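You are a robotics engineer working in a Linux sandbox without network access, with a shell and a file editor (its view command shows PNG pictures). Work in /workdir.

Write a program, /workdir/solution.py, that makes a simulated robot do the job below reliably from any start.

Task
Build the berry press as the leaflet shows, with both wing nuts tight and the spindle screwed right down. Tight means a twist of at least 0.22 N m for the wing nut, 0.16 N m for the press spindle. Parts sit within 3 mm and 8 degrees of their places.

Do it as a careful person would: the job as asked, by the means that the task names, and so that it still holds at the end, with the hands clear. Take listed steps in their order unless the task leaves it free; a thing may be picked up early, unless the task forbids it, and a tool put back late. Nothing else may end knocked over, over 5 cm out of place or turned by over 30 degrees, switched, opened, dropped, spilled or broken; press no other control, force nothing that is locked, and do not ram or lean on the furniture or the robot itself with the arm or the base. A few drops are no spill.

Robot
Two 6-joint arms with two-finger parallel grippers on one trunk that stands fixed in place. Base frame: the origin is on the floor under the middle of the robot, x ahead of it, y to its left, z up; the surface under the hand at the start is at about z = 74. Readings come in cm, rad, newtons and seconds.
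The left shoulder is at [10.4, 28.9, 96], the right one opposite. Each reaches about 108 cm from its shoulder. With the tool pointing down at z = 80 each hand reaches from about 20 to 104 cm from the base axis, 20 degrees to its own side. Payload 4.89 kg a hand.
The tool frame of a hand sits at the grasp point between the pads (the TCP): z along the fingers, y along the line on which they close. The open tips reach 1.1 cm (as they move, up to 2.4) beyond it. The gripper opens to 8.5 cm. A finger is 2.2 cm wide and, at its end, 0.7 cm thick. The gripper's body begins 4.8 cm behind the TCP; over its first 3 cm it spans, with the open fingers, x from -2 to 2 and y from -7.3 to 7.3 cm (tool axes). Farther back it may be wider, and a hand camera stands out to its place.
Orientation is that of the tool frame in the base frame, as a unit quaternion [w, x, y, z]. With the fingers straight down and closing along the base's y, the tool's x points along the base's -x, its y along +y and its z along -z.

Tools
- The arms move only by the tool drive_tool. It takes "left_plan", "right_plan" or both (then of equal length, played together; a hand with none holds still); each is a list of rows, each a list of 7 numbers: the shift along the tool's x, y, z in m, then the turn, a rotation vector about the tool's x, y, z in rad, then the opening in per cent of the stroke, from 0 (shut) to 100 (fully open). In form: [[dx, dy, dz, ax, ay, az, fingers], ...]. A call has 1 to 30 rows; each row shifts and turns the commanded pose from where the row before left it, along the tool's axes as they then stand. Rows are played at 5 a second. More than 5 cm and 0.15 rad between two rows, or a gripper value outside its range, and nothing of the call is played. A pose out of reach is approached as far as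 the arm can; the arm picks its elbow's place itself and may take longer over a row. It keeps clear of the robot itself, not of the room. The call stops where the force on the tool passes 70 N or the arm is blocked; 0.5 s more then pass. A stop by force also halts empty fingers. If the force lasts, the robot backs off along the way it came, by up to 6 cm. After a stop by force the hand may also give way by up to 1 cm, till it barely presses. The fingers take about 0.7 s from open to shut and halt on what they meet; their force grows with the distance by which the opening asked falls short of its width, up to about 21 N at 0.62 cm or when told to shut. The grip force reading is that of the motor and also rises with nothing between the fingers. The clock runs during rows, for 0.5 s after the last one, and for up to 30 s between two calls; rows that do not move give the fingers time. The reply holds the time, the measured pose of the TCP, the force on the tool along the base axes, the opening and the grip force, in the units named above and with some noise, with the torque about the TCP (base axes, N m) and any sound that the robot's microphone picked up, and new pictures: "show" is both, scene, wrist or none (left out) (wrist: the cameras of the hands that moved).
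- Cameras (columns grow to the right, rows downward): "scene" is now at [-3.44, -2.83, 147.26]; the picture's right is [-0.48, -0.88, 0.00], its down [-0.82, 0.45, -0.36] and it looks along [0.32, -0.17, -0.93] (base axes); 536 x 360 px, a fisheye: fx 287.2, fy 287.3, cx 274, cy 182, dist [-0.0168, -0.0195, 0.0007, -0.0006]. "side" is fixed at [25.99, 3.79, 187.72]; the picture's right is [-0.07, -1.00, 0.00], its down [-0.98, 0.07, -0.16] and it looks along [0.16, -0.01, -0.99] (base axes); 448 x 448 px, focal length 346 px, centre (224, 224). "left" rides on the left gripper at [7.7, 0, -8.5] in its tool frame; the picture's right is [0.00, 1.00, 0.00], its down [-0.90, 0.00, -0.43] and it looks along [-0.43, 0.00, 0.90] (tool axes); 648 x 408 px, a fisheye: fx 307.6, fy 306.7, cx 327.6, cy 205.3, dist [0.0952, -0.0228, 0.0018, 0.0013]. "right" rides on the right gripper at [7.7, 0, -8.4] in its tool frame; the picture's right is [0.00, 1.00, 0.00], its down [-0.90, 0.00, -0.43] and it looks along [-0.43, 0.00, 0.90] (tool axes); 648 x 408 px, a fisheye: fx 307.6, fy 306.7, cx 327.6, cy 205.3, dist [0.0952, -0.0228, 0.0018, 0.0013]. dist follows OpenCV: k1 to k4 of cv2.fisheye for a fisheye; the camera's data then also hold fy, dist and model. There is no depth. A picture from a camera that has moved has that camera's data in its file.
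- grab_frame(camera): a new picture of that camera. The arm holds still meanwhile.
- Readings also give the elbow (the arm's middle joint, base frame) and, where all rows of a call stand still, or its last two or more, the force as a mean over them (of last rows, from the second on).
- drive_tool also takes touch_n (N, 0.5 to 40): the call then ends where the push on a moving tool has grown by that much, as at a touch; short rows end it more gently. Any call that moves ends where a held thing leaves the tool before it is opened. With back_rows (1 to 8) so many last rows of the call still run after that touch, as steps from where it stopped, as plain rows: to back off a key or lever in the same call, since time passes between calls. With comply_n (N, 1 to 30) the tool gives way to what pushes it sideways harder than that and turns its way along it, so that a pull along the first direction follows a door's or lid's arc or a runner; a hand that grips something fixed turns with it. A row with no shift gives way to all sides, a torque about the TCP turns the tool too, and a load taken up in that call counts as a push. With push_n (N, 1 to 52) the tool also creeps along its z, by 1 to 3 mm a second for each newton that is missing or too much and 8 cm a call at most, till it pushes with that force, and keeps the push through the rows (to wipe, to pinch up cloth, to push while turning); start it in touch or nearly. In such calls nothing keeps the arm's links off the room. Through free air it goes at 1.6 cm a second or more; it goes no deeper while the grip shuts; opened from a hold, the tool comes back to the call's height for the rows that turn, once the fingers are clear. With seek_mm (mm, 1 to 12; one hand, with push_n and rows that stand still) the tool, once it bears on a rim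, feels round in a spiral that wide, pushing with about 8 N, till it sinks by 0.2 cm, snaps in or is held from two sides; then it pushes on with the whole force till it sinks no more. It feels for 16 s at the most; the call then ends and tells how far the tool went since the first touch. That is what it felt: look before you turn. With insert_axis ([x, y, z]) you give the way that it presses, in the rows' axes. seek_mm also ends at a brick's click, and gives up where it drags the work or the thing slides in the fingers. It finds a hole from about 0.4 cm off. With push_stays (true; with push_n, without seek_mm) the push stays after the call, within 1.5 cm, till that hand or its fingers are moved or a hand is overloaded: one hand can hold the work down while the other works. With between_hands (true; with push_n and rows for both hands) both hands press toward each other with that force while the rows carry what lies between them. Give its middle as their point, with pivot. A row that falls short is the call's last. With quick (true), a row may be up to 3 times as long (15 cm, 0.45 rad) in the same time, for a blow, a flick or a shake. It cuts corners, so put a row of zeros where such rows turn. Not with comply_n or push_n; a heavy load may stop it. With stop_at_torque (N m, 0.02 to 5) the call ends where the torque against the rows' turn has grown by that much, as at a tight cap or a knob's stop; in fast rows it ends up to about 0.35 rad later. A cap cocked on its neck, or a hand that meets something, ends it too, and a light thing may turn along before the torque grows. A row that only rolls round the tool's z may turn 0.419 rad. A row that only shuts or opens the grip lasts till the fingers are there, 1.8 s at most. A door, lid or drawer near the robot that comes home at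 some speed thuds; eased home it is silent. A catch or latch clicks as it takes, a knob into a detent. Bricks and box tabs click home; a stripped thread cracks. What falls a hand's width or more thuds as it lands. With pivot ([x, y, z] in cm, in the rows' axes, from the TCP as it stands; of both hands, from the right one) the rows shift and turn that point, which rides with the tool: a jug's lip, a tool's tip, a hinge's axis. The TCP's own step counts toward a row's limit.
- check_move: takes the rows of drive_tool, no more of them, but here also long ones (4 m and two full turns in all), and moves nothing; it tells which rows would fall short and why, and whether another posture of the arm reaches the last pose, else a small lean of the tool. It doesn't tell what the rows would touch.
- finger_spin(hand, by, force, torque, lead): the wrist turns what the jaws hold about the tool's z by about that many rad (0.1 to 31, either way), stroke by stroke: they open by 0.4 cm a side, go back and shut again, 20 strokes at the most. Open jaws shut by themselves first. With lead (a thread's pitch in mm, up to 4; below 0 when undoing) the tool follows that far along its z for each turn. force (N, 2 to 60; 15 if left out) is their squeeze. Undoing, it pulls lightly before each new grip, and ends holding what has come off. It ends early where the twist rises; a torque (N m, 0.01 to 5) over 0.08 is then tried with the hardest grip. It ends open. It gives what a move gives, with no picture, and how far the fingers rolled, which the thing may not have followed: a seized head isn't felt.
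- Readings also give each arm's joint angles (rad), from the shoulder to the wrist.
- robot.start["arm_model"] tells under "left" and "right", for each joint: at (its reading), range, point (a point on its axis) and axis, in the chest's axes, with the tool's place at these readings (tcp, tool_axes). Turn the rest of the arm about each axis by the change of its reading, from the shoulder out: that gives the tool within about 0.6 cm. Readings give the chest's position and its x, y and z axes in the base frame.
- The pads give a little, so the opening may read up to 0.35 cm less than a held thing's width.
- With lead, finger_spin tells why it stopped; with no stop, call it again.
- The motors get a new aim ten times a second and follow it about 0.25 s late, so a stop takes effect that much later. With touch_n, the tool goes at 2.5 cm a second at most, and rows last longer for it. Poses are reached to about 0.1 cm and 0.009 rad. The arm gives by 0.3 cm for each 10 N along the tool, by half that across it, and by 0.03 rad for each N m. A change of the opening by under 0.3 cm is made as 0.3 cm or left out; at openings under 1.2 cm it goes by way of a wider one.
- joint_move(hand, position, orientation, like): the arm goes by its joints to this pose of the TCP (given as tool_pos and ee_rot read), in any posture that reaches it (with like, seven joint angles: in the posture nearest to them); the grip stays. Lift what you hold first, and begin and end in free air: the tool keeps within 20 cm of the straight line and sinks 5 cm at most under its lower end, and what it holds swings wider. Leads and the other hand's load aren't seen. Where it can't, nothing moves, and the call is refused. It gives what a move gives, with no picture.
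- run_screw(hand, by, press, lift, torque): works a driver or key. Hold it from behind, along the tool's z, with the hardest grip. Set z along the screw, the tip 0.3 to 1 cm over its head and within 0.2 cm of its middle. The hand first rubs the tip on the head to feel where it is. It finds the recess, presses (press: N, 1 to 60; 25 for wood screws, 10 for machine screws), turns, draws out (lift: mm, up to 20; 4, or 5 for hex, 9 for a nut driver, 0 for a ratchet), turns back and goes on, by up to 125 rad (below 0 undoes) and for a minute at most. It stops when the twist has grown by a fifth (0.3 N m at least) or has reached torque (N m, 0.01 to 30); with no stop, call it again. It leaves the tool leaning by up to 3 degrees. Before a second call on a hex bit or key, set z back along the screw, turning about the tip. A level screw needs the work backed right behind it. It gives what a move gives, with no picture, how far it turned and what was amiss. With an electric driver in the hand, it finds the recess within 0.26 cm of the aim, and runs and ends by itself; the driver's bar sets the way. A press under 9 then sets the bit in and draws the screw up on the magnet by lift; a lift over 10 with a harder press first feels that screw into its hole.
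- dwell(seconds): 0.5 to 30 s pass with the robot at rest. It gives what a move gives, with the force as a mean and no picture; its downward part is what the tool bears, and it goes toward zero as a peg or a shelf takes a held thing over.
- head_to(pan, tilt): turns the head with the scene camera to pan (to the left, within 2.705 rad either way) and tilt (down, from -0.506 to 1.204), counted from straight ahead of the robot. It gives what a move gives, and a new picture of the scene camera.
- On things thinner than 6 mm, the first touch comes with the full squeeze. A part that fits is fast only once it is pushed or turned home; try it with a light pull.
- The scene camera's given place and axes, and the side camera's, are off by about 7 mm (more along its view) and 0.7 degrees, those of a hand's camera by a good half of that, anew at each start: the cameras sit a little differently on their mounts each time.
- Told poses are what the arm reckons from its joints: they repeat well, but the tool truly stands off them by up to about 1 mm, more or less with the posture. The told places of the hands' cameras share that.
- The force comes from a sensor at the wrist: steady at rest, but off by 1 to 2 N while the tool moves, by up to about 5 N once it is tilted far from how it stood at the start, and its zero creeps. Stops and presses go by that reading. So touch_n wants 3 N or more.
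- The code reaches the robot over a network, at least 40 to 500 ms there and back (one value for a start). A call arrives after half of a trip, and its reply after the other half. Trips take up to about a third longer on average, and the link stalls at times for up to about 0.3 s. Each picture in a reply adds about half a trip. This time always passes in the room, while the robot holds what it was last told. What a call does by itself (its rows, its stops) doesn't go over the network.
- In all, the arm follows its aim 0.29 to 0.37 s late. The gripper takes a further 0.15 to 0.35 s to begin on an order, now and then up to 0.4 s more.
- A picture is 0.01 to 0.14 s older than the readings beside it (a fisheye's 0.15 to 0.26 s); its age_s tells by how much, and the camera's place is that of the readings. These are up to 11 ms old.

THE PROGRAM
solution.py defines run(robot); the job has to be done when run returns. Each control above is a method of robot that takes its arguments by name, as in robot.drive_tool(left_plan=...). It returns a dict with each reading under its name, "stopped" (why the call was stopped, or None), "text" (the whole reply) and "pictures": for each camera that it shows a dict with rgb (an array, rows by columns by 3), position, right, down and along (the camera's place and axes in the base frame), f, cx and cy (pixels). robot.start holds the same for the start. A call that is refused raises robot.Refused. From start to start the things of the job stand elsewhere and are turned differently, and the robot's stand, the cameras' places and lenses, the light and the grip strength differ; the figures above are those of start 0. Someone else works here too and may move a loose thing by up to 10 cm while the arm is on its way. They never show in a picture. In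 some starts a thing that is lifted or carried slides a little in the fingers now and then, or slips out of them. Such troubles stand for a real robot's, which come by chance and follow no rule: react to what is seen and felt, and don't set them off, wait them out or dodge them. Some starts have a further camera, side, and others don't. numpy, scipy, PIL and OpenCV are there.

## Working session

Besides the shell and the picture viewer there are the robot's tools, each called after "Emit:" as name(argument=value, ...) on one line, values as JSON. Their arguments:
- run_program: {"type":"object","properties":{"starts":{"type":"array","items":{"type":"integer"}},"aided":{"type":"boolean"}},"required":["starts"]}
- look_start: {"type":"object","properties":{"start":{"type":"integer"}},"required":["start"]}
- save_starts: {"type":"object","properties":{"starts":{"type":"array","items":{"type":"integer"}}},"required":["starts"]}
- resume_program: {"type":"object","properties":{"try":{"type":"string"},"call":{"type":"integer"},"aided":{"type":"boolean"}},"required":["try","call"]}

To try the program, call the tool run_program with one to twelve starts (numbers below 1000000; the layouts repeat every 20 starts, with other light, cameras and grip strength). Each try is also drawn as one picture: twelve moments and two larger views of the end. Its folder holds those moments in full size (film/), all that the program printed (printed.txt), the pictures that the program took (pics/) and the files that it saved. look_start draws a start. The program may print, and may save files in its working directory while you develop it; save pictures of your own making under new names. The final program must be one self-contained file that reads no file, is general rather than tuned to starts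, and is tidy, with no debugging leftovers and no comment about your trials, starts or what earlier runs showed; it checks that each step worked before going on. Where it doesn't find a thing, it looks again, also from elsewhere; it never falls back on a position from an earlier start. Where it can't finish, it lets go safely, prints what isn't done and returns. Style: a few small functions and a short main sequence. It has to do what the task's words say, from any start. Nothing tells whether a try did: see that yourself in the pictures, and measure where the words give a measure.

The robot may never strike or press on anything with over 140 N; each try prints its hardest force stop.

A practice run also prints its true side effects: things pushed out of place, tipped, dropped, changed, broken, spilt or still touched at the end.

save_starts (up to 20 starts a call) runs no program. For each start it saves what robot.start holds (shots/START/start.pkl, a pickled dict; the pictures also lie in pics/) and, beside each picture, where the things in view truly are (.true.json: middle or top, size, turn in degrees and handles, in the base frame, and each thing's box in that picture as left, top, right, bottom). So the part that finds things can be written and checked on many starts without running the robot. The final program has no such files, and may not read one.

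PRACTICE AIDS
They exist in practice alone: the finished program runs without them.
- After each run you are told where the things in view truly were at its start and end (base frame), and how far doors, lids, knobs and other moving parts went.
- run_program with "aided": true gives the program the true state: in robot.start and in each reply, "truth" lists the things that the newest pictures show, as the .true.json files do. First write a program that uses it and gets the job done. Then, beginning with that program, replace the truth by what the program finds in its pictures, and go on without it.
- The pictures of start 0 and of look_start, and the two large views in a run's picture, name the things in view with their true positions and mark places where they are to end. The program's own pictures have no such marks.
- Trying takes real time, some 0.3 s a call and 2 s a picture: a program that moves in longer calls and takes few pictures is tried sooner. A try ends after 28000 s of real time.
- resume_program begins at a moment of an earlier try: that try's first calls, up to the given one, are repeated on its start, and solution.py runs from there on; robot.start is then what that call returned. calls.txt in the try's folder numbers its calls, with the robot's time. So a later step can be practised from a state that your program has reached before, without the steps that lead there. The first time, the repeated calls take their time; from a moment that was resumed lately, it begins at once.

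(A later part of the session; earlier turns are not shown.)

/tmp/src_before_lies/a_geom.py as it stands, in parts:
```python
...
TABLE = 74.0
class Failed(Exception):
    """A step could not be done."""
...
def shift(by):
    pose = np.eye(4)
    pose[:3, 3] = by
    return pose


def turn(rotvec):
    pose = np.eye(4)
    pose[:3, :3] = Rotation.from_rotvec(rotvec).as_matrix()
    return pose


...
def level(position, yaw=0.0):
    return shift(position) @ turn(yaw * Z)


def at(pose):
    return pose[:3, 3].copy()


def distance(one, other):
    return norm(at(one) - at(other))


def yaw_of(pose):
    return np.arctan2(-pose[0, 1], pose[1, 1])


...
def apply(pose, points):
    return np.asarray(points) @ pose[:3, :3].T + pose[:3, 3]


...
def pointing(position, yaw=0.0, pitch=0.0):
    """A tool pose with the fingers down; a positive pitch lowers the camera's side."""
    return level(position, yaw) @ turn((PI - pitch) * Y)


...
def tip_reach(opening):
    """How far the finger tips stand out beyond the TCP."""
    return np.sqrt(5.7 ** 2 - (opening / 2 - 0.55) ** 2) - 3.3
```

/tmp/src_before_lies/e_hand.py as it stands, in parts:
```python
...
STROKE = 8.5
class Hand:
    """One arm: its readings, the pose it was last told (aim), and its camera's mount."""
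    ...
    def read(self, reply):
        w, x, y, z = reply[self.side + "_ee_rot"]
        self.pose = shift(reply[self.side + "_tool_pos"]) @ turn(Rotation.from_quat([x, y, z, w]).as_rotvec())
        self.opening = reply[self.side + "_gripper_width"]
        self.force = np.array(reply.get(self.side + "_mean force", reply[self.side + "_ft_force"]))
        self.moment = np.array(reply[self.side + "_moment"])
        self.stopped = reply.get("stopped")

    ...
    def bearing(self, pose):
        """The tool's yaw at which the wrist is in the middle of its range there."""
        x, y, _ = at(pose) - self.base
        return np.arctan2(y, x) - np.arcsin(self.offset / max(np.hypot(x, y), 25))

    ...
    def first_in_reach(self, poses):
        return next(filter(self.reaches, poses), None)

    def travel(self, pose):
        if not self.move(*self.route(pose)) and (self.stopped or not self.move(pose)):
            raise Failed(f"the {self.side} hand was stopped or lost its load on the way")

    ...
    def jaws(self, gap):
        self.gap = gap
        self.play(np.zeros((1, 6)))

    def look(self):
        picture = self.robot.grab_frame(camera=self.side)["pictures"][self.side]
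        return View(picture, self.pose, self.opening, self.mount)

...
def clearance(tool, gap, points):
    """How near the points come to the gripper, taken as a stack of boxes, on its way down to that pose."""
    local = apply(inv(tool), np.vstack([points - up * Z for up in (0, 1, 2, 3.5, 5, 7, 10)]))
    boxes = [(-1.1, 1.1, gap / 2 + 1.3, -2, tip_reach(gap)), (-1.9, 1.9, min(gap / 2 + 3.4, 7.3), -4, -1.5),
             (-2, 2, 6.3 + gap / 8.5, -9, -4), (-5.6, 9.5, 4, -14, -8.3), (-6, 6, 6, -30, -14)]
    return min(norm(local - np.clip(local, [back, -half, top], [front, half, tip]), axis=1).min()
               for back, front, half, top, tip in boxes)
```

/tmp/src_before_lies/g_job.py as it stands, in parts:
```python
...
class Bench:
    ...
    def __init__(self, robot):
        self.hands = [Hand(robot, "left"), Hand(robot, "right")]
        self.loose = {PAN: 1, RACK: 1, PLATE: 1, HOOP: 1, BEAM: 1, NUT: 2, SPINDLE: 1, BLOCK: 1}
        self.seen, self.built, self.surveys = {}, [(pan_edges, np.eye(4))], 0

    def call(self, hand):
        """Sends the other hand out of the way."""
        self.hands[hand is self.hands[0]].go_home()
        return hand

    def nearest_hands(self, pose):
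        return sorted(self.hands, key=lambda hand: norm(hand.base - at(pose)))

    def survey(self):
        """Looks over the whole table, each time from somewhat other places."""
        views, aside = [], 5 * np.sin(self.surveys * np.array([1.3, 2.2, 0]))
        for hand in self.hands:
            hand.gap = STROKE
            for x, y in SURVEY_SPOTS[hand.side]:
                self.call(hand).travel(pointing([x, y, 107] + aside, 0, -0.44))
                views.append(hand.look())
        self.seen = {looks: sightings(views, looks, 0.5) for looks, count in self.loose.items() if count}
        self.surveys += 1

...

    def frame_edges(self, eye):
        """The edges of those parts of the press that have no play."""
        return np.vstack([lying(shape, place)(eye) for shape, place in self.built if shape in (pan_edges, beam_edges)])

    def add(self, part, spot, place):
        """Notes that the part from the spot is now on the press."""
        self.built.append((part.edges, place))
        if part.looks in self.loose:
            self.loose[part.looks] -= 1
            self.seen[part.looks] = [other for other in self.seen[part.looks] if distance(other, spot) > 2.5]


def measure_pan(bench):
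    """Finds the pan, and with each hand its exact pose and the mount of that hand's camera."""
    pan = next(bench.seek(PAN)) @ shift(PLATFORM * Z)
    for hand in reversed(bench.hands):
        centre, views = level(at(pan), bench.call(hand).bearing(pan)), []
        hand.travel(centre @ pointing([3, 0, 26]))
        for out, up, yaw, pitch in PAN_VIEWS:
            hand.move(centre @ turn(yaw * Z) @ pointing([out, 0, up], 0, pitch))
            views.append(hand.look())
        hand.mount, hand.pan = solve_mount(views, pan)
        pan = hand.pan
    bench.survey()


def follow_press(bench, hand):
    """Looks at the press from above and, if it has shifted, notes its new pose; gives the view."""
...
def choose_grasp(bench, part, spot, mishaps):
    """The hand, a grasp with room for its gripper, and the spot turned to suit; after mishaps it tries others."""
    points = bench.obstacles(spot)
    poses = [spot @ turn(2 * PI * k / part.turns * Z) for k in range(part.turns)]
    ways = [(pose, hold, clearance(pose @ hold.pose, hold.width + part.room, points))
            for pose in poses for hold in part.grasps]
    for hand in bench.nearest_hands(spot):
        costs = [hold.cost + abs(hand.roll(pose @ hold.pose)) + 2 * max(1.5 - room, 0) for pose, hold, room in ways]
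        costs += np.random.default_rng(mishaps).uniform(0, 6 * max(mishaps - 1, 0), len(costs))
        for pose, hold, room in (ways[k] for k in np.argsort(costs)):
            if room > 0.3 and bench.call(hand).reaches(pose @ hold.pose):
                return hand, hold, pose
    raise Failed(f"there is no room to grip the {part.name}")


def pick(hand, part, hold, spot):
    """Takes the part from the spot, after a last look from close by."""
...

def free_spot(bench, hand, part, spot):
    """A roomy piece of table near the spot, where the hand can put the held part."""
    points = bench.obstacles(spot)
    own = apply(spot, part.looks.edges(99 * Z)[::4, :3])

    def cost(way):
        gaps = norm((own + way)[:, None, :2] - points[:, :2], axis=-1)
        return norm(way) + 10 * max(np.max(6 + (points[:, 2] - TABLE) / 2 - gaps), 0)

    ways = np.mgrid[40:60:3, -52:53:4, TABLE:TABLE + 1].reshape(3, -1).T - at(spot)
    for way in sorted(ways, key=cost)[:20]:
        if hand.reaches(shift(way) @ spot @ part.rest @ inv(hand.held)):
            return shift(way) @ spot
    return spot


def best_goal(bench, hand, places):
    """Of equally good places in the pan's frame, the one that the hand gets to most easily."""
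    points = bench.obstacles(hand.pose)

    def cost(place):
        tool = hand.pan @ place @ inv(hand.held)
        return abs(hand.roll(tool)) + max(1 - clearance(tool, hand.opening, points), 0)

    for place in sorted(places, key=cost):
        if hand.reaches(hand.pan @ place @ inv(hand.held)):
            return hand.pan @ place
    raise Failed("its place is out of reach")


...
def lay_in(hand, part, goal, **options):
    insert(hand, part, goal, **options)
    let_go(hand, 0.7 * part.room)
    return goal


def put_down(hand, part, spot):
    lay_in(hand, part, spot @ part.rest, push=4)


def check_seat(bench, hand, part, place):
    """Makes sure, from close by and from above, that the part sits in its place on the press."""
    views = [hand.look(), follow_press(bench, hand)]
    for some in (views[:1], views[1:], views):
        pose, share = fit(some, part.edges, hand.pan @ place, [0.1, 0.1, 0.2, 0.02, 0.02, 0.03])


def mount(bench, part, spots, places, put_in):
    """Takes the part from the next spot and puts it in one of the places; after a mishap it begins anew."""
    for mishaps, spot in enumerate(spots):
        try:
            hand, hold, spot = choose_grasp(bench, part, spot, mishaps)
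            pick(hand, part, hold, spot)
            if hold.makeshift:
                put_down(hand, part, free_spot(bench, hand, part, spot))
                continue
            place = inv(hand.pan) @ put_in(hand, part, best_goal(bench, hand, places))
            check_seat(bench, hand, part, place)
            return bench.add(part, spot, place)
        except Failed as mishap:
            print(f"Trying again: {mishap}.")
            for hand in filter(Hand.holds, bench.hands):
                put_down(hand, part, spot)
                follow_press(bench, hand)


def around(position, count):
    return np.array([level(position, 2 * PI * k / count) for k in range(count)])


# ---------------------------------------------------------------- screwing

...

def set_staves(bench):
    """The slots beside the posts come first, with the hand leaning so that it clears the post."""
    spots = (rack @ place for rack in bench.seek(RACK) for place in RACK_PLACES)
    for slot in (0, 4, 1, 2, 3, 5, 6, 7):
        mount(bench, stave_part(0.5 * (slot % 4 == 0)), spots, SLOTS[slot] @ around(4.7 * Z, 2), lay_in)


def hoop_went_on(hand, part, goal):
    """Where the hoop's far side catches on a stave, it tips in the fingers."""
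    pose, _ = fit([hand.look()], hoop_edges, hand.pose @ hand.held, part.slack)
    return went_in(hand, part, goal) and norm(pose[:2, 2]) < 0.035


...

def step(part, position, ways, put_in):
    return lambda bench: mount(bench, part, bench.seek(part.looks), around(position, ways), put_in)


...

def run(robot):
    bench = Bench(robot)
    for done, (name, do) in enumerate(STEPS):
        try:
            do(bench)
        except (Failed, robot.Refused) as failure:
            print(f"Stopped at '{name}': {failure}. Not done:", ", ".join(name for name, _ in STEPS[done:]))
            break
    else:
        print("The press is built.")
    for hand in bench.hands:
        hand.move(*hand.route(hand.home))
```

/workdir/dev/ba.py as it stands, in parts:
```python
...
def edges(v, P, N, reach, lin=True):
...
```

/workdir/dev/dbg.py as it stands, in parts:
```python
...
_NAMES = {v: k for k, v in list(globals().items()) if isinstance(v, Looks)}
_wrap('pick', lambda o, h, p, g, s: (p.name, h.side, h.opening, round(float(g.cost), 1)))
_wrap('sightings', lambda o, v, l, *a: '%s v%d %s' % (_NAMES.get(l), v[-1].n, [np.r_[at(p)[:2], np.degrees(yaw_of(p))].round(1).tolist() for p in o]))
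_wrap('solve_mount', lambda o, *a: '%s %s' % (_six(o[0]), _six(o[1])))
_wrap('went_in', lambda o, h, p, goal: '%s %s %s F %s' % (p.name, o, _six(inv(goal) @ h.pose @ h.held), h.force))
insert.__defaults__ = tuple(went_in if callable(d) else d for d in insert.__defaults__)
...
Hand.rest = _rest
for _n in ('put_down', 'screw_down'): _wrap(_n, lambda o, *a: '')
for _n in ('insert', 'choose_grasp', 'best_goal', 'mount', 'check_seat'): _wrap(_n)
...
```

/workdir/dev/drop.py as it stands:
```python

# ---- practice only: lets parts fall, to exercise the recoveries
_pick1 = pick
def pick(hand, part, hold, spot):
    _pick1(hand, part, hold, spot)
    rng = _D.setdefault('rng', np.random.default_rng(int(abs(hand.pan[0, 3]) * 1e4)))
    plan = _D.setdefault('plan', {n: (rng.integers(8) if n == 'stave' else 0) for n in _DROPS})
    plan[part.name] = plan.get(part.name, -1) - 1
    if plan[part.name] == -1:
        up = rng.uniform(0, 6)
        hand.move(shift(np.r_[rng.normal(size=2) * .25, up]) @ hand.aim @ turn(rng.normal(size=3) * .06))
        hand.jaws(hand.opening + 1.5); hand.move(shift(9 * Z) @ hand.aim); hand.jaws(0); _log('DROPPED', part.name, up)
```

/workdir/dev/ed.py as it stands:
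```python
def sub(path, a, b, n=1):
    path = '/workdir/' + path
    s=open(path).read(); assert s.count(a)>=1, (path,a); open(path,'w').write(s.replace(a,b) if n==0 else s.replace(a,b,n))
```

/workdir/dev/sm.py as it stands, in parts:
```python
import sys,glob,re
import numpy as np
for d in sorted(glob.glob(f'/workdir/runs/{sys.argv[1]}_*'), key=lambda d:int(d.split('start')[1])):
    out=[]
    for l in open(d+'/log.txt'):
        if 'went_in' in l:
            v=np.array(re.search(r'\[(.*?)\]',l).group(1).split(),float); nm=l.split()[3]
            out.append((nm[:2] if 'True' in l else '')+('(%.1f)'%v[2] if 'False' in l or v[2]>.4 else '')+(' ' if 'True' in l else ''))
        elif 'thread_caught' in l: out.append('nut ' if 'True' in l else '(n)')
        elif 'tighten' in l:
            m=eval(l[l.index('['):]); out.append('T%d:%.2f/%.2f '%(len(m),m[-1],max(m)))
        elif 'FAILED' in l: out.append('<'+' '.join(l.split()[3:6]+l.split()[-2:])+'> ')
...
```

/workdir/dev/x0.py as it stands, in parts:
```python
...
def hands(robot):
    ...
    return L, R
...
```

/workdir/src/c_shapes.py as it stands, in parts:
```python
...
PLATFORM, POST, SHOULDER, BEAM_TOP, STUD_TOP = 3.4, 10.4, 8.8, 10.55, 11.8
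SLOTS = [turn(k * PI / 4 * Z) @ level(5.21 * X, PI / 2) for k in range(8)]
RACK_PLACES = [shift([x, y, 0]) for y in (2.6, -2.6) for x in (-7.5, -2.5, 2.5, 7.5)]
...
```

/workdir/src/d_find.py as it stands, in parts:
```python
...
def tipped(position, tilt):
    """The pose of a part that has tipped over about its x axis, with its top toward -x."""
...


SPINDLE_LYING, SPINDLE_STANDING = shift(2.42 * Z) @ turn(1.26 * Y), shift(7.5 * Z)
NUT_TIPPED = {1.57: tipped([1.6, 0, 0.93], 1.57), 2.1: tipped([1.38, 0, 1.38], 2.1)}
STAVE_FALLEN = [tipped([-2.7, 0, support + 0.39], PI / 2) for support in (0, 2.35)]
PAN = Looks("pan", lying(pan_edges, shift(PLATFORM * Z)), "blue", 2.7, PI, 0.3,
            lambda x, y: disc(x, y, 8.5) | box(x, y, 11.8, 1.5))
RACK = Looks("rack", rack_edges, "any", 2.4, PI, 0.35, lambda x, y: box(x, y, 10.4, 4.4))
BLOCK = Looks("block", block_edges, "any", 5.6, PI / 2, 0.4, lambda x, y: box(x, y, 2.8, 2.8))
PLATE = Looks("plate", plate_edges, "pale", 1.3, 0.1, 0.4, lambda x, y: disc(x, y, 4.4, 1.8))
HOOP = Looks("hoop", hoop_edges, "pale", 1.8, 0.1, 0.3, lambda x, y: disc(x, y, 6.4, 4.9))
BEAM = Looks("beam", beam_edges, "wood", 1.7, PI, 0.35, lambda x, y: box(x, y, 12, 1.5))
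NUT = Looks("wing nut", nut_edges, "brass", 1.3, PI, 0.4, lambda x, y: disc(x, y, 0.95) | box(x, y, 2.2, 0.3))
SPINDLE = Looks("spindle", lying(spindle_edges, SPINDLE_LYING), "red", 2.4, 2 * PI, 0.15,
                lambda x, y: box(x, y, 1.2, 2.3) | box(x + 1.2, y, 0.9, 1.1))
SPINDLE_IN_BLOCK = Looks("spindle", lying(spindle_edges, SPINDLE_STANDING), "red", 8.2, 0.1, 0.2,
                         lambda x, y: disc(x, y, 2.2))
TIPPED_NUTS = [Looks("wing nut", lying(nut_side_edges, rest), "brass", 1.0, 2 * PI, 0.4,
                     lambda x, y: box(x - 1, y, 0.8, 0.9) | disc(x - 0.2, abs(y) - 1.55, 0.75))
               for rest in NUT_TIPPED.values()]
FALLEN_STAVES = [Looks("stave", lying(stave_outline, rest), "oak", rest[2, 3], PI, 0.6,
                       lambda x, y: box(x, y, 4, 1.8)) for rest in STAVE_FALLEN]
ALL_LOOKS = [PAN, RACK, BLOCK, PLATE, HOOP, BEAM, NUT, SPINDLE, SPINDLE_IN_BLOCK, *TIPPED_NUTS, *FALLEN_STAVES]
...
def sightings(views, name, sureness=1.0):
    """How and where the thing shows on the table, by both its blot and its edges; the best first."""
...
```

View /workdir/dev/o.png

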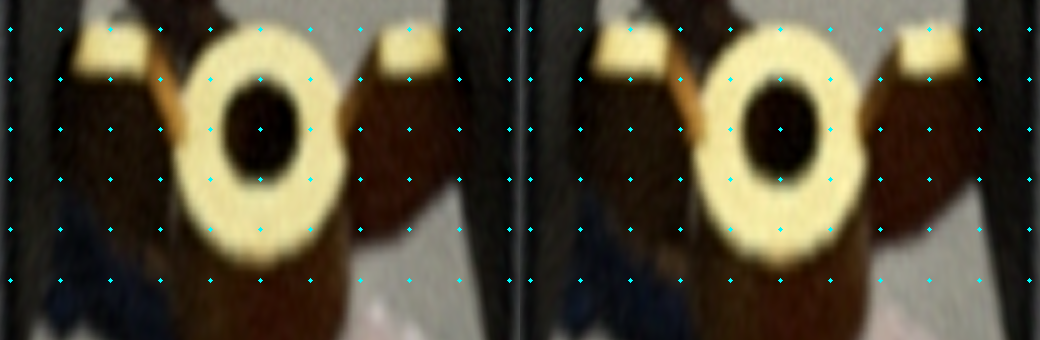

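```bash
cd /workdir && cat > src/f_parts.py <<'E'


# ---------------------------------------------------------------- how each part is held and put in

# A way to hold a part: the tool's pose over its spot, the width between the pads and how unwelcome it is.
# A makeshift grasp serves only to set the part aside, in the given pose, for a better one.
Grasp = namedtuple("Grasp", "pose width cost aside")

# A part as it lies. rest: its pose on the spot where it was sighted; turns: how many ways round it is the same;
# slack: how it may slide in the fingers; room: how much wider than the part the jaws open;
# tint: a mix of the colour channels in which its outline stands out while it is held.
Part = namedtuple("Part", "looks rest edges turns grasps slack heights room tint", defaults=[np.eye(3)])

# Heights over a part's place: where it is looked at, where it begins to go in, where it counts as in,
# and how far the hand lowers it at the most.
Heights = namedtuple("Heights", "hover entry inside lowest", defaults=[-0.3])


def grasp(point, width, depth, yaw=0.0, pitch=0.0, cost=0.0, aside=None):
    """The pads close on the point, with the finger tips that far beyond it."""
    pose = pointing(point, yaw, pitch) @ shift((depth - tip_reach(width)) * Z)
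    return Grasp(pose, width, cost + 10 * (aside is not None), aside)


def low_grasp(x, support, width, yaw, pitch, aside):
    """A leaning grasp with the finger tips just clear of the support."""
    point = [x, 0, support + 0.15 + 1.1 * np.sin(abs(pitch))]
    return grasp(point, width, 0, yaw, pitch, 8 * abs(abs(pitch) - 0.6), aside)


UPRIGHT, IN_RACK = np.eye(4), shift(7.3 * Z)
RACKED_STAVE = Part(RACK._replace(name="stave", edges=stave_top_edges), IN_RACK, stave_edges, 2,
                    [grasp(7.3 * Z, 0.8, 1.2)], [0.15, 0.05, 0.4, 0.005, 0.04, 0.005], Heights(9, 2, 1),
                    room=1.6, tint=np.outer([1, 0, -0.85], [1, 1, 1]))
STAVES = [Part(looks, rest, stave_outline, 2,
               [low_grasp(-2.3, rest[2, 3] - 0.39, 3.56, yaw, np.cos(yaw) * pitch, IN_RACK)
                for yaw in (0, PI) for pitch in (0.45, 0.6, 0.8)],
               [0.05, 0.2, 0.3, 0.06, 0.005, 0.005], Heights(5, 2, 1), room=1.6)
          for looks, rest in zip(FALLEN_STAVES, STAVE_FALLEN)]
PLATES = [Part(PLATE, UPRIGHT, plate_edges, 12,
               [grasp(4.5 * Z, 2.2, 1.3, pitch=pitch, cost=-5 * pitch) for pitch in (0, -0.25, -0.5)],
               [0.2, 0.05, 0.3, 0.01, 0.1, 0], Heights(8, 6, 1), room=1.8)]
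HOOPS = [Part(HOOP, UPRIGHT, hoop_edges, 12, [grasp([0, side, 1.8], 1.5, 1.5) for side in (-5.6, 5.6)],
              [0.2, 0.05, 0.3, 0.03, 0.05, 0], Heights(4, 1.5, 1.3, 0.85), room=1.8)]
BEAMS = [Part(BEAM, UPRIGHT, beam_edges, 2,
              [grasp([x, 0, 1.6], 3, 1.35, cost=abs(x + 2.5)) for x in (-2.5, -3.5, -1)]
              + [grasp([x, 0, 1.6], 3, 1.35, cost=abs(x), aside=UPRIGHT) for x in (-5, 5, 2.5)],
              [0.3, 0.05, 0.3, 0.005, 0.05, 0.01], Heights(5, 3, 1), room=1.8)]
NUTS = [Part(NUT, UPRIGHT, nut_edges, 2,
             [grasp(1.6 * Z, 4.4, 1.35, PI / 2)]
             + [grasp(1.6 * Z, width, 1.35 - 0.7 * abs(pitch), yaw, pitch, 2 * abs(pitch), UPRIGHT)
                for width, yaw in ((4.4, PI / 2), (1.85, 0)) for pitch in (0, -0.3, 0.3, -0.55, 0.55, -0.8)],
             [0.15, 0.05, 0.2, 0.01, 0.1, 0.05], Heights(2, 0.45, 0.9), room=1.4)]
NUTS += [NUTS[0]._replace(looks=looks, rest=rest, edges=nut_side_edges, turns=1,
                          grasps=[low_grasp(0.8, 0, 4.3, 0, 0.6, tipped(0 * Z, tilt - 1.7))]
                          + [low_grasp(0, 0, 4.3, yaw, 0, rest) for yaw in (0, PI)])
         for looks, (tilt, rest) in zip(TIPPED_NUTS, NUT_TIPPED.items())]
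SPINDLES = [Part(SPINDLE, SPINDLE_LYING, spindle_edges, 1,
                 [grasp(2.45 * Z, 4.8, 1.3, 0, pitch, 1.9 + 3 * pitch) for pitch in (-0.63, -0.45, -0.3)]
                 + [grasp([x, 0, 2.45 + 0.3 * x], width, depth, yaw, 0, abs(x) / 2, SPINDLE_LYING)
                    for x, width, depth in ((0, 4.8, 1.3), (1, 4.8, 1.3), (-1, 4.8, 1.3), (-3.5, 1.1, 0.8))
                    for yaw in (0, PI)]
                 + [Grasp(SPINDLE_LYING @ turn(-PI / 2 * Y) @ pointing(3.6 * Z, yaw), 1.8, 11, SPINDLE_LYING)
                    for yaw in (PI / 2, -PI / 2)],
                 [0.15, 0.05, 0.15, 0.01, 0.08, 0], Heights(5.3, 3.3, 1.6), room=1.6)]
SPINDLES += [SPINDLES[0]._replace(looks=SPINDLE_IN_BLOCK, rest=SPINDLE_STANDING, turns=12,
                                  grasps=[grasp(7.5 * Z, 4.8, 1.0)])]
E
python - <<'E'
exec(open('dev/ed.py').read())
s=open('src/g_job.py').read()
s=s.replace('''{PAN: 1, RACK: 1, PLATE: 1, HOOP: 1, BEAM: 1, NUT: 2, SPINDLE: 1, BLOCK: 1}''','''{"pan": 1, "rack": 1, "block": 1, "plate": 1, "hoop": 1, "beam": 1, "wing nut": 2, "spindle": 1}''')
a=s.index('        self.seen = {looks: sightings'); b=s.index('    def frame_edges')
s=s[:a]+'''        self.seen = {name: sightings(views, name, 0.5)[:count] for name, count in self.loose.items() if count}
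        self.surveys += 1

    def sight(self, name):
        """Yields how and where such things lie, each made sure of from right above it."""
        for _, guess in self.seen.get(name, []):
            hand = self.call(self.nearest_hands(guess)[0])
            above = hand.first_in_reach(level(at(guess), hand.bearing(guess)) @ pointing([out, 0, 20], 0, pitch)
                                        for out, pitch in ((6, -0.44), (2, 0)))
            if above is not None:
                hand.travel(above)
                hand.jaws(STROKE)
                yield from [find for find in sightings([hand.look()], name) if distance(find[1], guess) < 3][:1]

    def seek(self, *names):
        """Yields such things; asked for more than were seen, it looks round anew."""
        for attempt in range(6):
            if attempt:
                self.survey()
            for name in names:
                yield from self.sight(name)
        raise Failed(f"there is no {names[0]} to be seen and taken")

    def obstacles(self, target):
        """Points on all things but the one at the target."""
        things = [(shape, self.hands[0].pan @ place) for shape, place in self.built]
        things += [(looks.edges, pose) for finds in self.seen.values() for looks, pose in finds
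                   if distance(pose, target) > 2]
        return np.vstack([apply(pose, shape(np.array([1.0, 1.0, 99.0]))[:, :3]) for shape, pose in things])

'''+s[b:]
a=s.index('        if part.looks in self.loose:'); b=s.index('def measure_pan')
s=s[:a]+'''        name = part.looks.name
        self.loose[name] -= 1
        self.seen[name] = [find for find in self.seen.get(name, []) if distance(find[1], spot) > 2]


'''+s[b:]
s=s.replace('pan = next(bench.seek(PAN)) @ shift(PLATFORM * Z)','pan = next(bench.seek("pan"))[1] @ shift(PLATFORM * Z)')
s=s.replace('''        pan = hand.pan
    bench.survey()''','''        pan = hand.pan
    bench.loose["pan"] = 0
    bench.survey()''')
s=s.replace('part.name','part.looks.name')
a=s.index('def free_spot('); b=s.index('def best_goal')
s=s[:a]+s[b:]
a=s.index('def put_down('); b=s.index('def check_seat')
s=s[:a]+'''def free_spots(bench, part, spot):
    """Roomy spots on the table, those near the part's spot first; for a stave, the rack's places."""
    if part.looks.name == "stave":
        return [rack @ place @ way for _, rack in bench.seen["rack"] for place in RACK_PLACES for way in around(0 * Z, 2)]
    points, own = bench.obstacles(spot)[::3], part.looks.edges(99 * Z)[::4, :3]

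    def cost(other):
        gaps = norm(apply(other, own)[:, None, :2] - points[:, :2], axis=-1)
        crowding = max(np.max(6 + (points[:, 2] - TABLE) / 2 - gaps), 0)
        return distance(spot, other) + 2 * abs(yaw_of(inv(spot) @ other)) + 10 * crowding

    places = np.mgrid[40:60:4, -52:53:4, TABLE:TABLE + 1].reshape(3, -1).T
    return sorted((way @ turn(yaw_of(spot) * Z) for place in places for way in around(place, 8)), key=cost)[:80]


def set_aside(bench, hand, part, spot, pose):
    points = bench.obstacles(spot)
    tools = [other @ pose @ inv(hand.held) for other in free_spots(bench, part, spot)]
    tool = hand.first_in_reach(tool for tool in tools if clearance(tool, STROKE, points) > 1)
    if tool is None:
        raise Failed(f"there is no room to set the {part.looks.name} aside")
    lay_in(hand, part, tool @ hand.held, push=4)


'''+s[b:]
a=s.index('def mount(bench'); b=s.index('def around(')
s=s[:a]+'''def mount(bench, parts, finds, places, put_in):
    """Takes the next part that is found and puts it in one of the places; after a mishap it begins anew."""
    for mishaps, (looks, spot) in enumerate(finds):
        part = next(part for part in parts if part.looks is looks)
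        try:
            hand, hold, spot = choose_grasp(bench, part, spot, mishaps)
            pick(hand, part, hold, spot)
            if hold.aside is not None:
                set_aside(bench, hand, part, spot, hold.aside)
                continue
            place = inv(hand.pan) @ put_in(hand, part, best_goal(bench, hand, places))
            check_seat(bench, hand, part, place)
            return bench.add(part, spot, place)
        except Failed as mishap:
            print(f"Trying again: {mishap}.")
            for hand in filter(Hand.holds, bench.hands):
                lay_in(hand, part, spot @ part.rest, push=4)
                follow_press(bench, hand)


'''+s[b:]
a=s.index('def set_staves'); b=s.index('def hoop_went_on')
s=s[:a]+'''def stave_finds(bench):
    """The places in the rack in turn, and before each further round a stave that has fallen."""
    bench.loose["stave"] = len(SLOTS)
    for looks, spot in bench.seek("stave", "rack"):
        yield from [(RACKED_STAVE.looks, spot @ place) for place in RACK_PLACES] if looks is RACK else [(looks, spot)]


def set_staves(bench):
    """The slots beside the posts come first, with the hand leaning so that it clears the post."""
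    finds, leaning = stave_finds(bench), RACKED_STAVE._replace(grasps=[grasp(7.3 * Z, 0.8, 1.2, pitch=0.5)])
    for slot, part in zip((0, 4, 1, 2, 3, 5, 6, 7), [leaning] * 2 + [RACKED_STAVE] * 6):
        mount(bench, [part, *STAVES], finds, SLOTS[slot] @ around(4.7 * Z, 2), lay_in)


'''+s[b:]
a=s.index('def step('); b=s.index('def run(robot)')
s=s[:a]+'''def step(parts, position, ways, put_in):
    """The step that brings a part to that position on the press, any of so many ways round."""
    return lambda bench: mount(bench, parts, bench.seek(parts[0].looks.name), around(position, ways), put_in)


STEPS = [("finding the pan", measure_pan),
         ("staves", set_staves),
         ("plate", step(PLATES, 0 * Z, 12, lay_in)),
         ("hoop", step(HOOPS, 4.5 * Z, 2, slip_hoop_on)),
         ("beam", step(BEAMS, SHOULDER * Z, 2, lay_in)),
         ("first wing nut", step(NUTS, [POST, 0, STUD_TOP - 0.45], 36, screw_nut_on)),
         ("second wing nut", step(NUTS, [-POST, 0, STUD_TOP - 0.45], 36, screw_nut_on)),
         ("spindle", step(SPINDLES, 14.45 * Z, 24, screw_spindle_in))]


'''+s[b:]
# move around() to the poses
a=s.index('def around('); b=s.index('# ---------------------------------------------------------------- screwing')
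ar=s[a:b]; s=s[:a]+s[b:]
open('src/g_job.py','w').write(s)
sub('src/a_geom.py','def at(pose):',ar+'def at(pose):')
sub('dev/dbg.py',"(p.name, h.side","(p.looks.name, h.side")
sub('dev/dbg.py',"(p.name, o,","(p.looks.name, o,")
sub('dev/dbg.py',"(_NAMES.get(l), v[-1].n, [np.r_[at(p)[:2], np.degrees(yaw_of(p))].round(1).tolist() for p in o])","(l, v[-1].n, [np.r_[ALL_LOOKS.index(k), at(p)[:2], np.degrees(yaw_of(p))].round(1).tolist() for k, p in o])")
sub('dev/dbg.py',"('put_down', 'screw_down')","('set_aside', 'screw_down')")
sub('dev/drop.py','part.name','part.looks.name',0)
sub('dev/sm.py','put_down','set_aside')
E
time python dev/t15.py
```

```text
12 [52.4, 31.9, 74.4] 90 ['L11 0.56=0.62*0.90@52,32', 'L12 0.44=0.68*0.65@52,31', 'L12 0.43=0.77*0.55@37,3', 'L11 0.42=0.80*0.53@37,2']
12 [52.4, 31.9, 74.4] 90 ['L11 0.74=0.74*1.00@52,32', 'L12 0.44=0.64*0.69@36,14', 'L11 0.36=0.61*0.59@35,13', 'L12 0.36=0.65*0.55@38,4']
15 [58.0, 36.7, 78.3] 66 ['L11 0.38=0.77*0.50@35,18', 'L12 0.34=0.76*0.45@36,18', 'L11 0.33=0.65*0.50@32,2', 'L12 0.28=0.63*0.45@33,3']
15 [58.0, 36.7, 78.3] 66 ['L12 0.24=0.39*0.62@47,-9', 'L11 0.21=0.35*0.59@46,-13', 'L12 0.18=0.39*0.45@55,-6', 'L11 0.16=0.38*0.41@54,-9']
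17 [39.4, 9.2, 74.4] 90 ['L11 0.86=0.88*0.97@39,9', 'L12 0.61=0.98*0.62@40,10', 'L11 0.52=0.84*0.62@27,-16', 'L12 0.51=0.79*0.65@29,-32']
17 [39.4, 9.2, 74.4] 90 ['L11 0.96=0.96*1.00@39,9', 'L11 0.54=0.75*0.72@27,-18', 'L11 0.52=0.77*0.67@29,-34', 'L12 0.48=0.80*0.60@30,-30']
19 [55.1, 25.8, 76.8] 90 ['L11 0.52=0.80*0.65@37,-9', 'L12 0.44=0.76*0.57@38,-10', 'L11 0.38=0.79*0.47@37,-26', 'L12 0.36=0.77*0.47@37,-26']
19 [55.1, 25.8, 76.8] 90 ['L11 0.59=0.75*0.79@38,-18', 'L11 0.57=0.79*0.72@38,-10', 'L12 0.42=0.80*0.53@39,-7', 'L12 0.35=0.79*0.44@39,-15']
11 [52.9, 33.8, 79.4] 43 ['L11 0.48=0.77*0.62@28,25', 'L12 0.42=0.76*0.55@29,25', 'L12 0.27=0.60*0.45@28,20', 'L12 0.21=0.32*0.65@27,10']
11 [52.9, 33.8, 79.4] 43 ['L12 0.27=0.43*0.62@51,-5', 'L11 0.22=0.39*0.56@51,-8', 'L11 0.18=0.28*0.65@42,-8', 'L11 0.17=0.37*0.46@47,-9']
14 [51.5, 18.3, 79.4] 42 ['L11 0.49=0.61*0.80@24,-18', 'L11 0.48=0.66*0.72@26,-7', 'L12 0.40=0.67*0.60@24,-19', 'L11 0.27=0.53*0.50@26,-4']
14 [51.5, 18.3, 79.4] 42 ['L12 0.24=0.41*0.57@27,-13', 'L11 0.24=0.31*0.75@24,-20', 'L12 0.21=0.44*0.47@26,-16', 'L11 0.19=0.32*0.57@25,-15']
16 [51.2, 45.8, 74.4] 90 ['L11 0.63=0.74*0.85@51,46', 'L12 0.48=0.84*0.57@51,44', 'L12 0.42=0.81*0.53@32,10', 'L11 0.40=0.81*0.50@31,10']
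16 [51.2, 45.8, 74.4] 90 ['L11 0.91=0.91*1.00@51,46', 'L12 0.45=0.91*0.50@51,46', 'L11 0.21=0.33*0.64@48,-9', 'L11 0.13=0.19*0.72@41,1']
18 [57.0, 10.1, 74.4] 90 ['L11 0.79=0.79*1.00@57,10', 'L11 0.52=0.80*0.65@37,3', 'L12 0.49=0.78*0.62@57,10', 'L11 0.43=0.69*0.62@38,-3']
18 [57.0, 10.1, 74.4] 90 ['L11 0.80=0.80*1.00@57,10', 'L12 0.48=0.74*0.65@42,-11', 'L12 0.39=0.77*0.50@57,10', 'L12 0.37=0.62*0.60@41,-7']
real	0m37.841s
user	1m8.462s
sys	0m2.361s
```

View /workdir/dev/o.png

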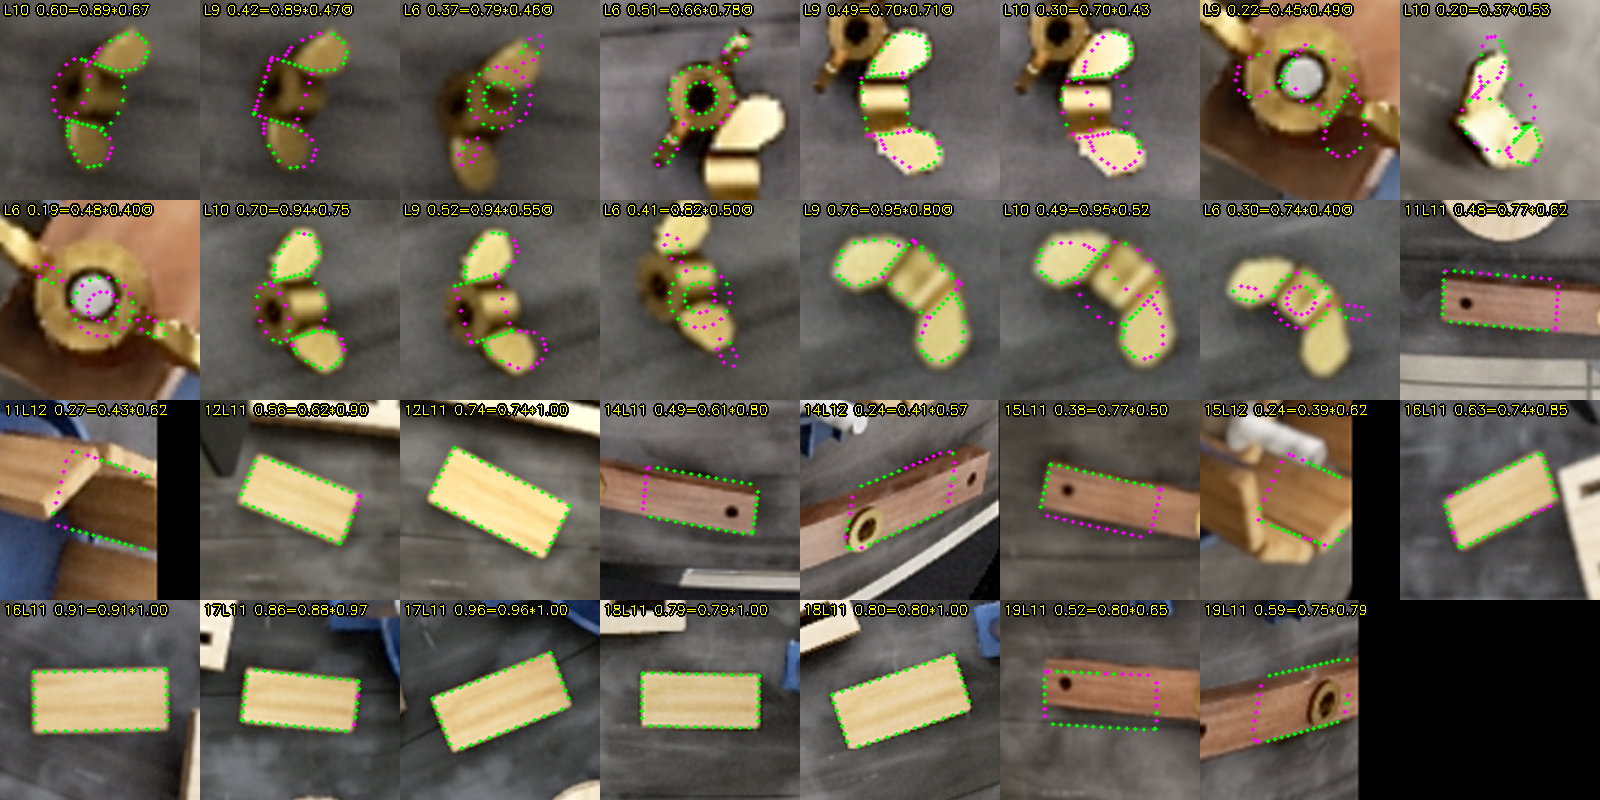

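```bash
cd /workdir && wc -l src/*.py dev/dbg.py dev/drop.py && cat src/a_geom.py src/b_vision.py
```

```text
   90 src/a_geom.py
  134 src/b_vision.py
  128 src/c_shapes.py
  117 src/d_find.py
  118 src/e_hand.py
   67 src/f_parts.py
  364 src/g_job.py
   64 dev/dbg.py
   12 dev/drop.py
 1094 total
"""Builds the berry press: staves, plate, hoop, beam, wing nuts, spindle.

Lengths are in cm, angles in rad, and poses are 4 x 4 matrices in the base frame.
"""
from collections import namedtuple

import cv2
import numpy as np
from numpy.linalg import inv, norm
from scipy.ndimage import binary_dilation, grey_dilation, map_coordinates
from scipy.optimize import least_squares
from scipy.spatial.transform import Rotation

X, Y, Z = np.eye(3)
PI = np.pi
TABLE = 74.0


class Failed(Exception):
    """A step could not be done."""


# ---------------------------------------------------------------- poses

def shift(by):
    pose = np.eye(4)
    pose[:3, 3] = by
    return pose


def turn(rotvec):
    pose = np.eye(4)
    pose[:3, :3] = Rotation.from_rotvec(rotvec).as_matrix()
    return pose


def nudge(change):
    return shift(change[:3]) @ turn(change[3:])


def level(position, yaw=0.0):
    return shift(position) @ turn(yaw * Z)


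def around(position, count):
    return np.array([level(position, 2 * PI * k / count) for k in range(count)])


def at(pose):
    return pose[:3, 3].copy()


def distance(one, other):
    return norm(at(one) - at(other))


def yaw_of(pose):
    return np.arctan2(-pose[0, 1], pose[1, 1])


def rotvec_of(pose):
    return Rotation.from_matrix(pose[:3, :3]).as_rotvec()


def apply(pose, points):
    return np.asarray(points) @ pose[:3, :3].T + pose[:3, 3]


def wrap(angle, period=2 * PI):
    return (angle + period / 2) % period - period / 2


def unit(vectors):
    return vectors / (norm(vectors, axis=-1, keepdims=True) + 1e-12)


def pointing(position, yaw=0.0, pitch=0.0):
    """A tool pose with the fingers down; a positive pitch lowers the camera's side."""
    return level(position, yaw) @ turn((PI - pitch) * Y)


def raised(pose, height):
    return shift((height - pose[2, 3]) * Z) @ pose


def tip_reach(opening):
    """How far the finger tips stand out beyond the TCP."""
    return np.sqrt(5.7 ** 2 - (opening / 2 - 0.55) ** 2) - 3.3


# ---------------------------------------------------------------- pictures

class View:
    """A picture of a hand camera, with the camera's pose corrected by its mount."""

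    def __init__(self, picture, tool, opening, mount):
        self.rgb, self.tool, self.opening = picture["rgb"], tool, opening
        self.smooth = cv2.GaussianBlur((self.rgb / np.float32(255)) ** 2.2, (0, 0), 0.6)
        self.focal = np.array([picture["f"], picture["fy"]])
        self.centre = np.array([picture["cx"], picture["cy"]])
        self.bulge = np.r_[np.array(picture["dist"])[::-1], 1.0]
        axes = np.column_stack([picture["right"], picture["down"], picture["along"]])
        self.told = shift(picture["position"]) @ turn(Rotation.from_matrix(axes).as_rotvec())
        self.pose = self.told @ mount

    def project(self, points):
        local = apply(inv(self.pose), points)
        angle = np.arctan2(norm(local[..., :2], axis=-1), local[..., 2])
        radius = angle * np.polyval(self.bulge, np.minimum(angle, 1.3) ** 2)
        return unit(local[..., :2]) * radius[..., None] * self.focal + self.centre

    def shows(self, points):
        """Which points lie in the picture and not behind the gripper."""
        pixel = self.project(points)
        seen = np.all((pixel > 3) & (pixel < np.array(self.rgb.shape[1::-1]) - 4), axis=-1)
        eye = apply(inv(self.tool), at(self.pose))
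        rays = apply(inv(self.tool), points) - eye
        for x in (-1.1, 0.0, 1.2):
            part = (x - eye[0]) / np.minimum(rays[..., 0], -1e-6)
            out = abs(eye[1] + part * rays[..., 1]) - self.opening / 2
            up = tip_reach(self.opening) - eye[2] - part * rays[..., 2]
            finger = (out > 0.03) & (up > -0.1) & ((out < 1.4) | (up > 3.9))
            seen &= ~((part < 1) & (finger | (up > 7)))
        return seen


def edge_peaks(view, edges, pose, reach):
    """Searches across each of the edges for steps in colour.

    Gives the visible edge points, their pixels and normals, and for each half pixel
    along a normal the strength of a step there and its exact offset.
    """
    edges = edges[view.shows(apply(pose, edges[:, :3]))]
    points = edges[:, :3]
    pixel = view.project(apply(pose, points))
    along = unit(view.project(apply(pose, points + 0.01 * edges[:, 3:6])) - pixel)
    normal = along[:, ::-1] * [-1, 1]
    bright = np.sign(np.sum(normal * (view.project(apply(pose, points + 0.01 * edges[:, 6:])) - pixel), 1))
    steps = np.arange(-reach - 3, reach + 3.1, 0.5)
    spots = pixel[:, None] + steps[:, None] * normal[:, None]
    light = np.stack([map_coordinates(view.smooth[..., c], [spots[..., 1], spots[..., 0]], order=1, mode="nearest")
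                      for c in range(3)], -1)
    tone = 255 * light ** (1 / 2.2)
    change = tone[:, 4:] - tone[:, :-4]
    contrast = norm(change, axis=-1) * (change.sum(-1) * bright[:, None] >= 0)
    slope = norm(light[:, 4:] - light[:, :-4], axis=-1)
    before, here, after = slope[:, :-4], slope[:, 2:-2], slope[:, 4:]
    is_peak = (here >= slope[:, 1:-3]) & (here > slope[:, 3:-1]) & (here >= before) & (here > after)
    strength = is_peak * (1 - np.exp(-(contrast[:, 2:-2] / 22) ** 2))
    offset = steps[4:-4] + (after - before) / np.maximum(2 * (2 * here - before - after), 1e-9)
    return points, pixel, normal, strength, np.where(is_peak, offset, 0)


def pixel_rates(view, pose, points, normal):
    """How far each edge point moves along its normal for each of six changes of pose."""
    pixel = view.project(apply(pose, points))
    return np.column_stack([np.sum(normal * (view.project(apply(pose @ nudge(1e-4 * step), points)) - pixel), 1)
                            for step in np.eye(6)]) / 1e-4


def nearest_edges(view, edges, pose, reach):
    """The visible edge points, the pixels of the nearest steps, their normals and strengths."""
    points, pixel, normal, strength, offset = edge_peaks(view, edges, pose, reach)
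    best = np.arange(len(points)), np.argmax(strength / (1 + (offset / reach) ** 2), axis=1)
    return points, pixel + offset[best][:, None] * normal, normal, strength[best]


def outline(shape, view, pose):
    return shape(apply(inv(pose), at(view.pose)))


def match(view, shape, pose):
    """The share of the shape's edges that lie on steps in the view."""
    points, found, _, strength = nearest_edges(view, outline(shape, view, pose), pose, 2)
    gap = norm(found - view.project(apply(pose, points)), axis=1)
    return np.sum((strength > 0.3) & (gap < 1.3)) / max(len(gap), 25)


def scan(views, shape, pose, slack):
    """Tries many poses within about the slack, and gives the one with most edges on steps."""
    rates, strengths, reach = [], [], 40
    for view in views:
        points, _, normal, strength, _ = edge_peaks(view, outline(shape, view, pose), pose, reach)
        rates.append(pixel_rates(view, pose, points, normal) * slack)
        strengths.append(strength)
    rates, strengths = np.vstack(rates), np.vstack(strengths)
    rng, best = np.random.default_rng(0), np.zeros((1, 6))
    for spread, blur in ((1.0, 4.0), (0.4, 3.0), (0.2, 2.0), (0.08, 1.5), (0.04, 1.5)):
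        cone = -abs(np.arange(-blur, blur + 0.1, 0.5))[None] / blur
        field = np.pad(grey_dilation(strengths, structure=cone), ((0, 0), (1, 1)))
        trials = best[rng.integers(len(best), size=2500)]
        trials = trials + rng.normal(size=trials.shape) * spread * rng.uniform(0.2, 1.3, (2500, 1)) * (slack > 0)
        trials = np.vstack([best, trials])
        cell = np.clip(np.rint(2 * trials @ rates.T).astype(int) + 2 * reach + 1, 0, 4 * reach + 2)
        score = field[np.arange(len(rates)), cell].sum(1) / max(len(rates), 1) - 0.004 * np.sum(trials ** 2, 1)
        best = trials[np.argsort(-score)[:40]]
    return pose @ nudge(best[0] * slack)


def fit(views, shape, guess, slack):
    """The pose near the guess at which the shape's edges match the views, and the share that match.

    The slack tells how far off the guess may be along and about each of the shape's axes.
    """
    slack = np.array(slack, float)
    pose = scan(views, shape, scan(views, shape, guess, slack), slack / 3)
    for reach, scale in ((3, 1.5), (2, 0.8), (2, 0.5), (2, 0.4)):
        rates, gaps, strengths = [], [], []
        for view in views:
            points, found, normal, strength = nearest_edges(view, outline(shape, view, pose), pose, reach)
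            rates.append(pixel_rates(view, pose, points, normal) * slack)
            gaps.append(np.sum(normal * (found - view.project(apply(pose, points))), 1))
            strengths.append(strength)
        rates, gaps, strengths = np.vstack(rates), np.hstack(gaps), np.hstack(strengths)
        gone = inv(guess) @ pose
        gone = np.r_[at(gone), rotvec_of(gone)] * slack / (slack ** 2 + 1e-12)
        step = np.zeros(6)
        for _ in range(6):
            weighted = rates.T * strengths / (scale ** 2 + (gaps - rates @ step) ** 2)
            step = np.linalg.solve(weighted @ rates + np.eye(6), weighted @ gaps - gone)
        pose = pose @ nudge(step * slack)
    return pose, np.sum((strengths > 0.3) & (abs(gaps - rates @ step) < 0.9)) / max(len(gaps), 25)
```

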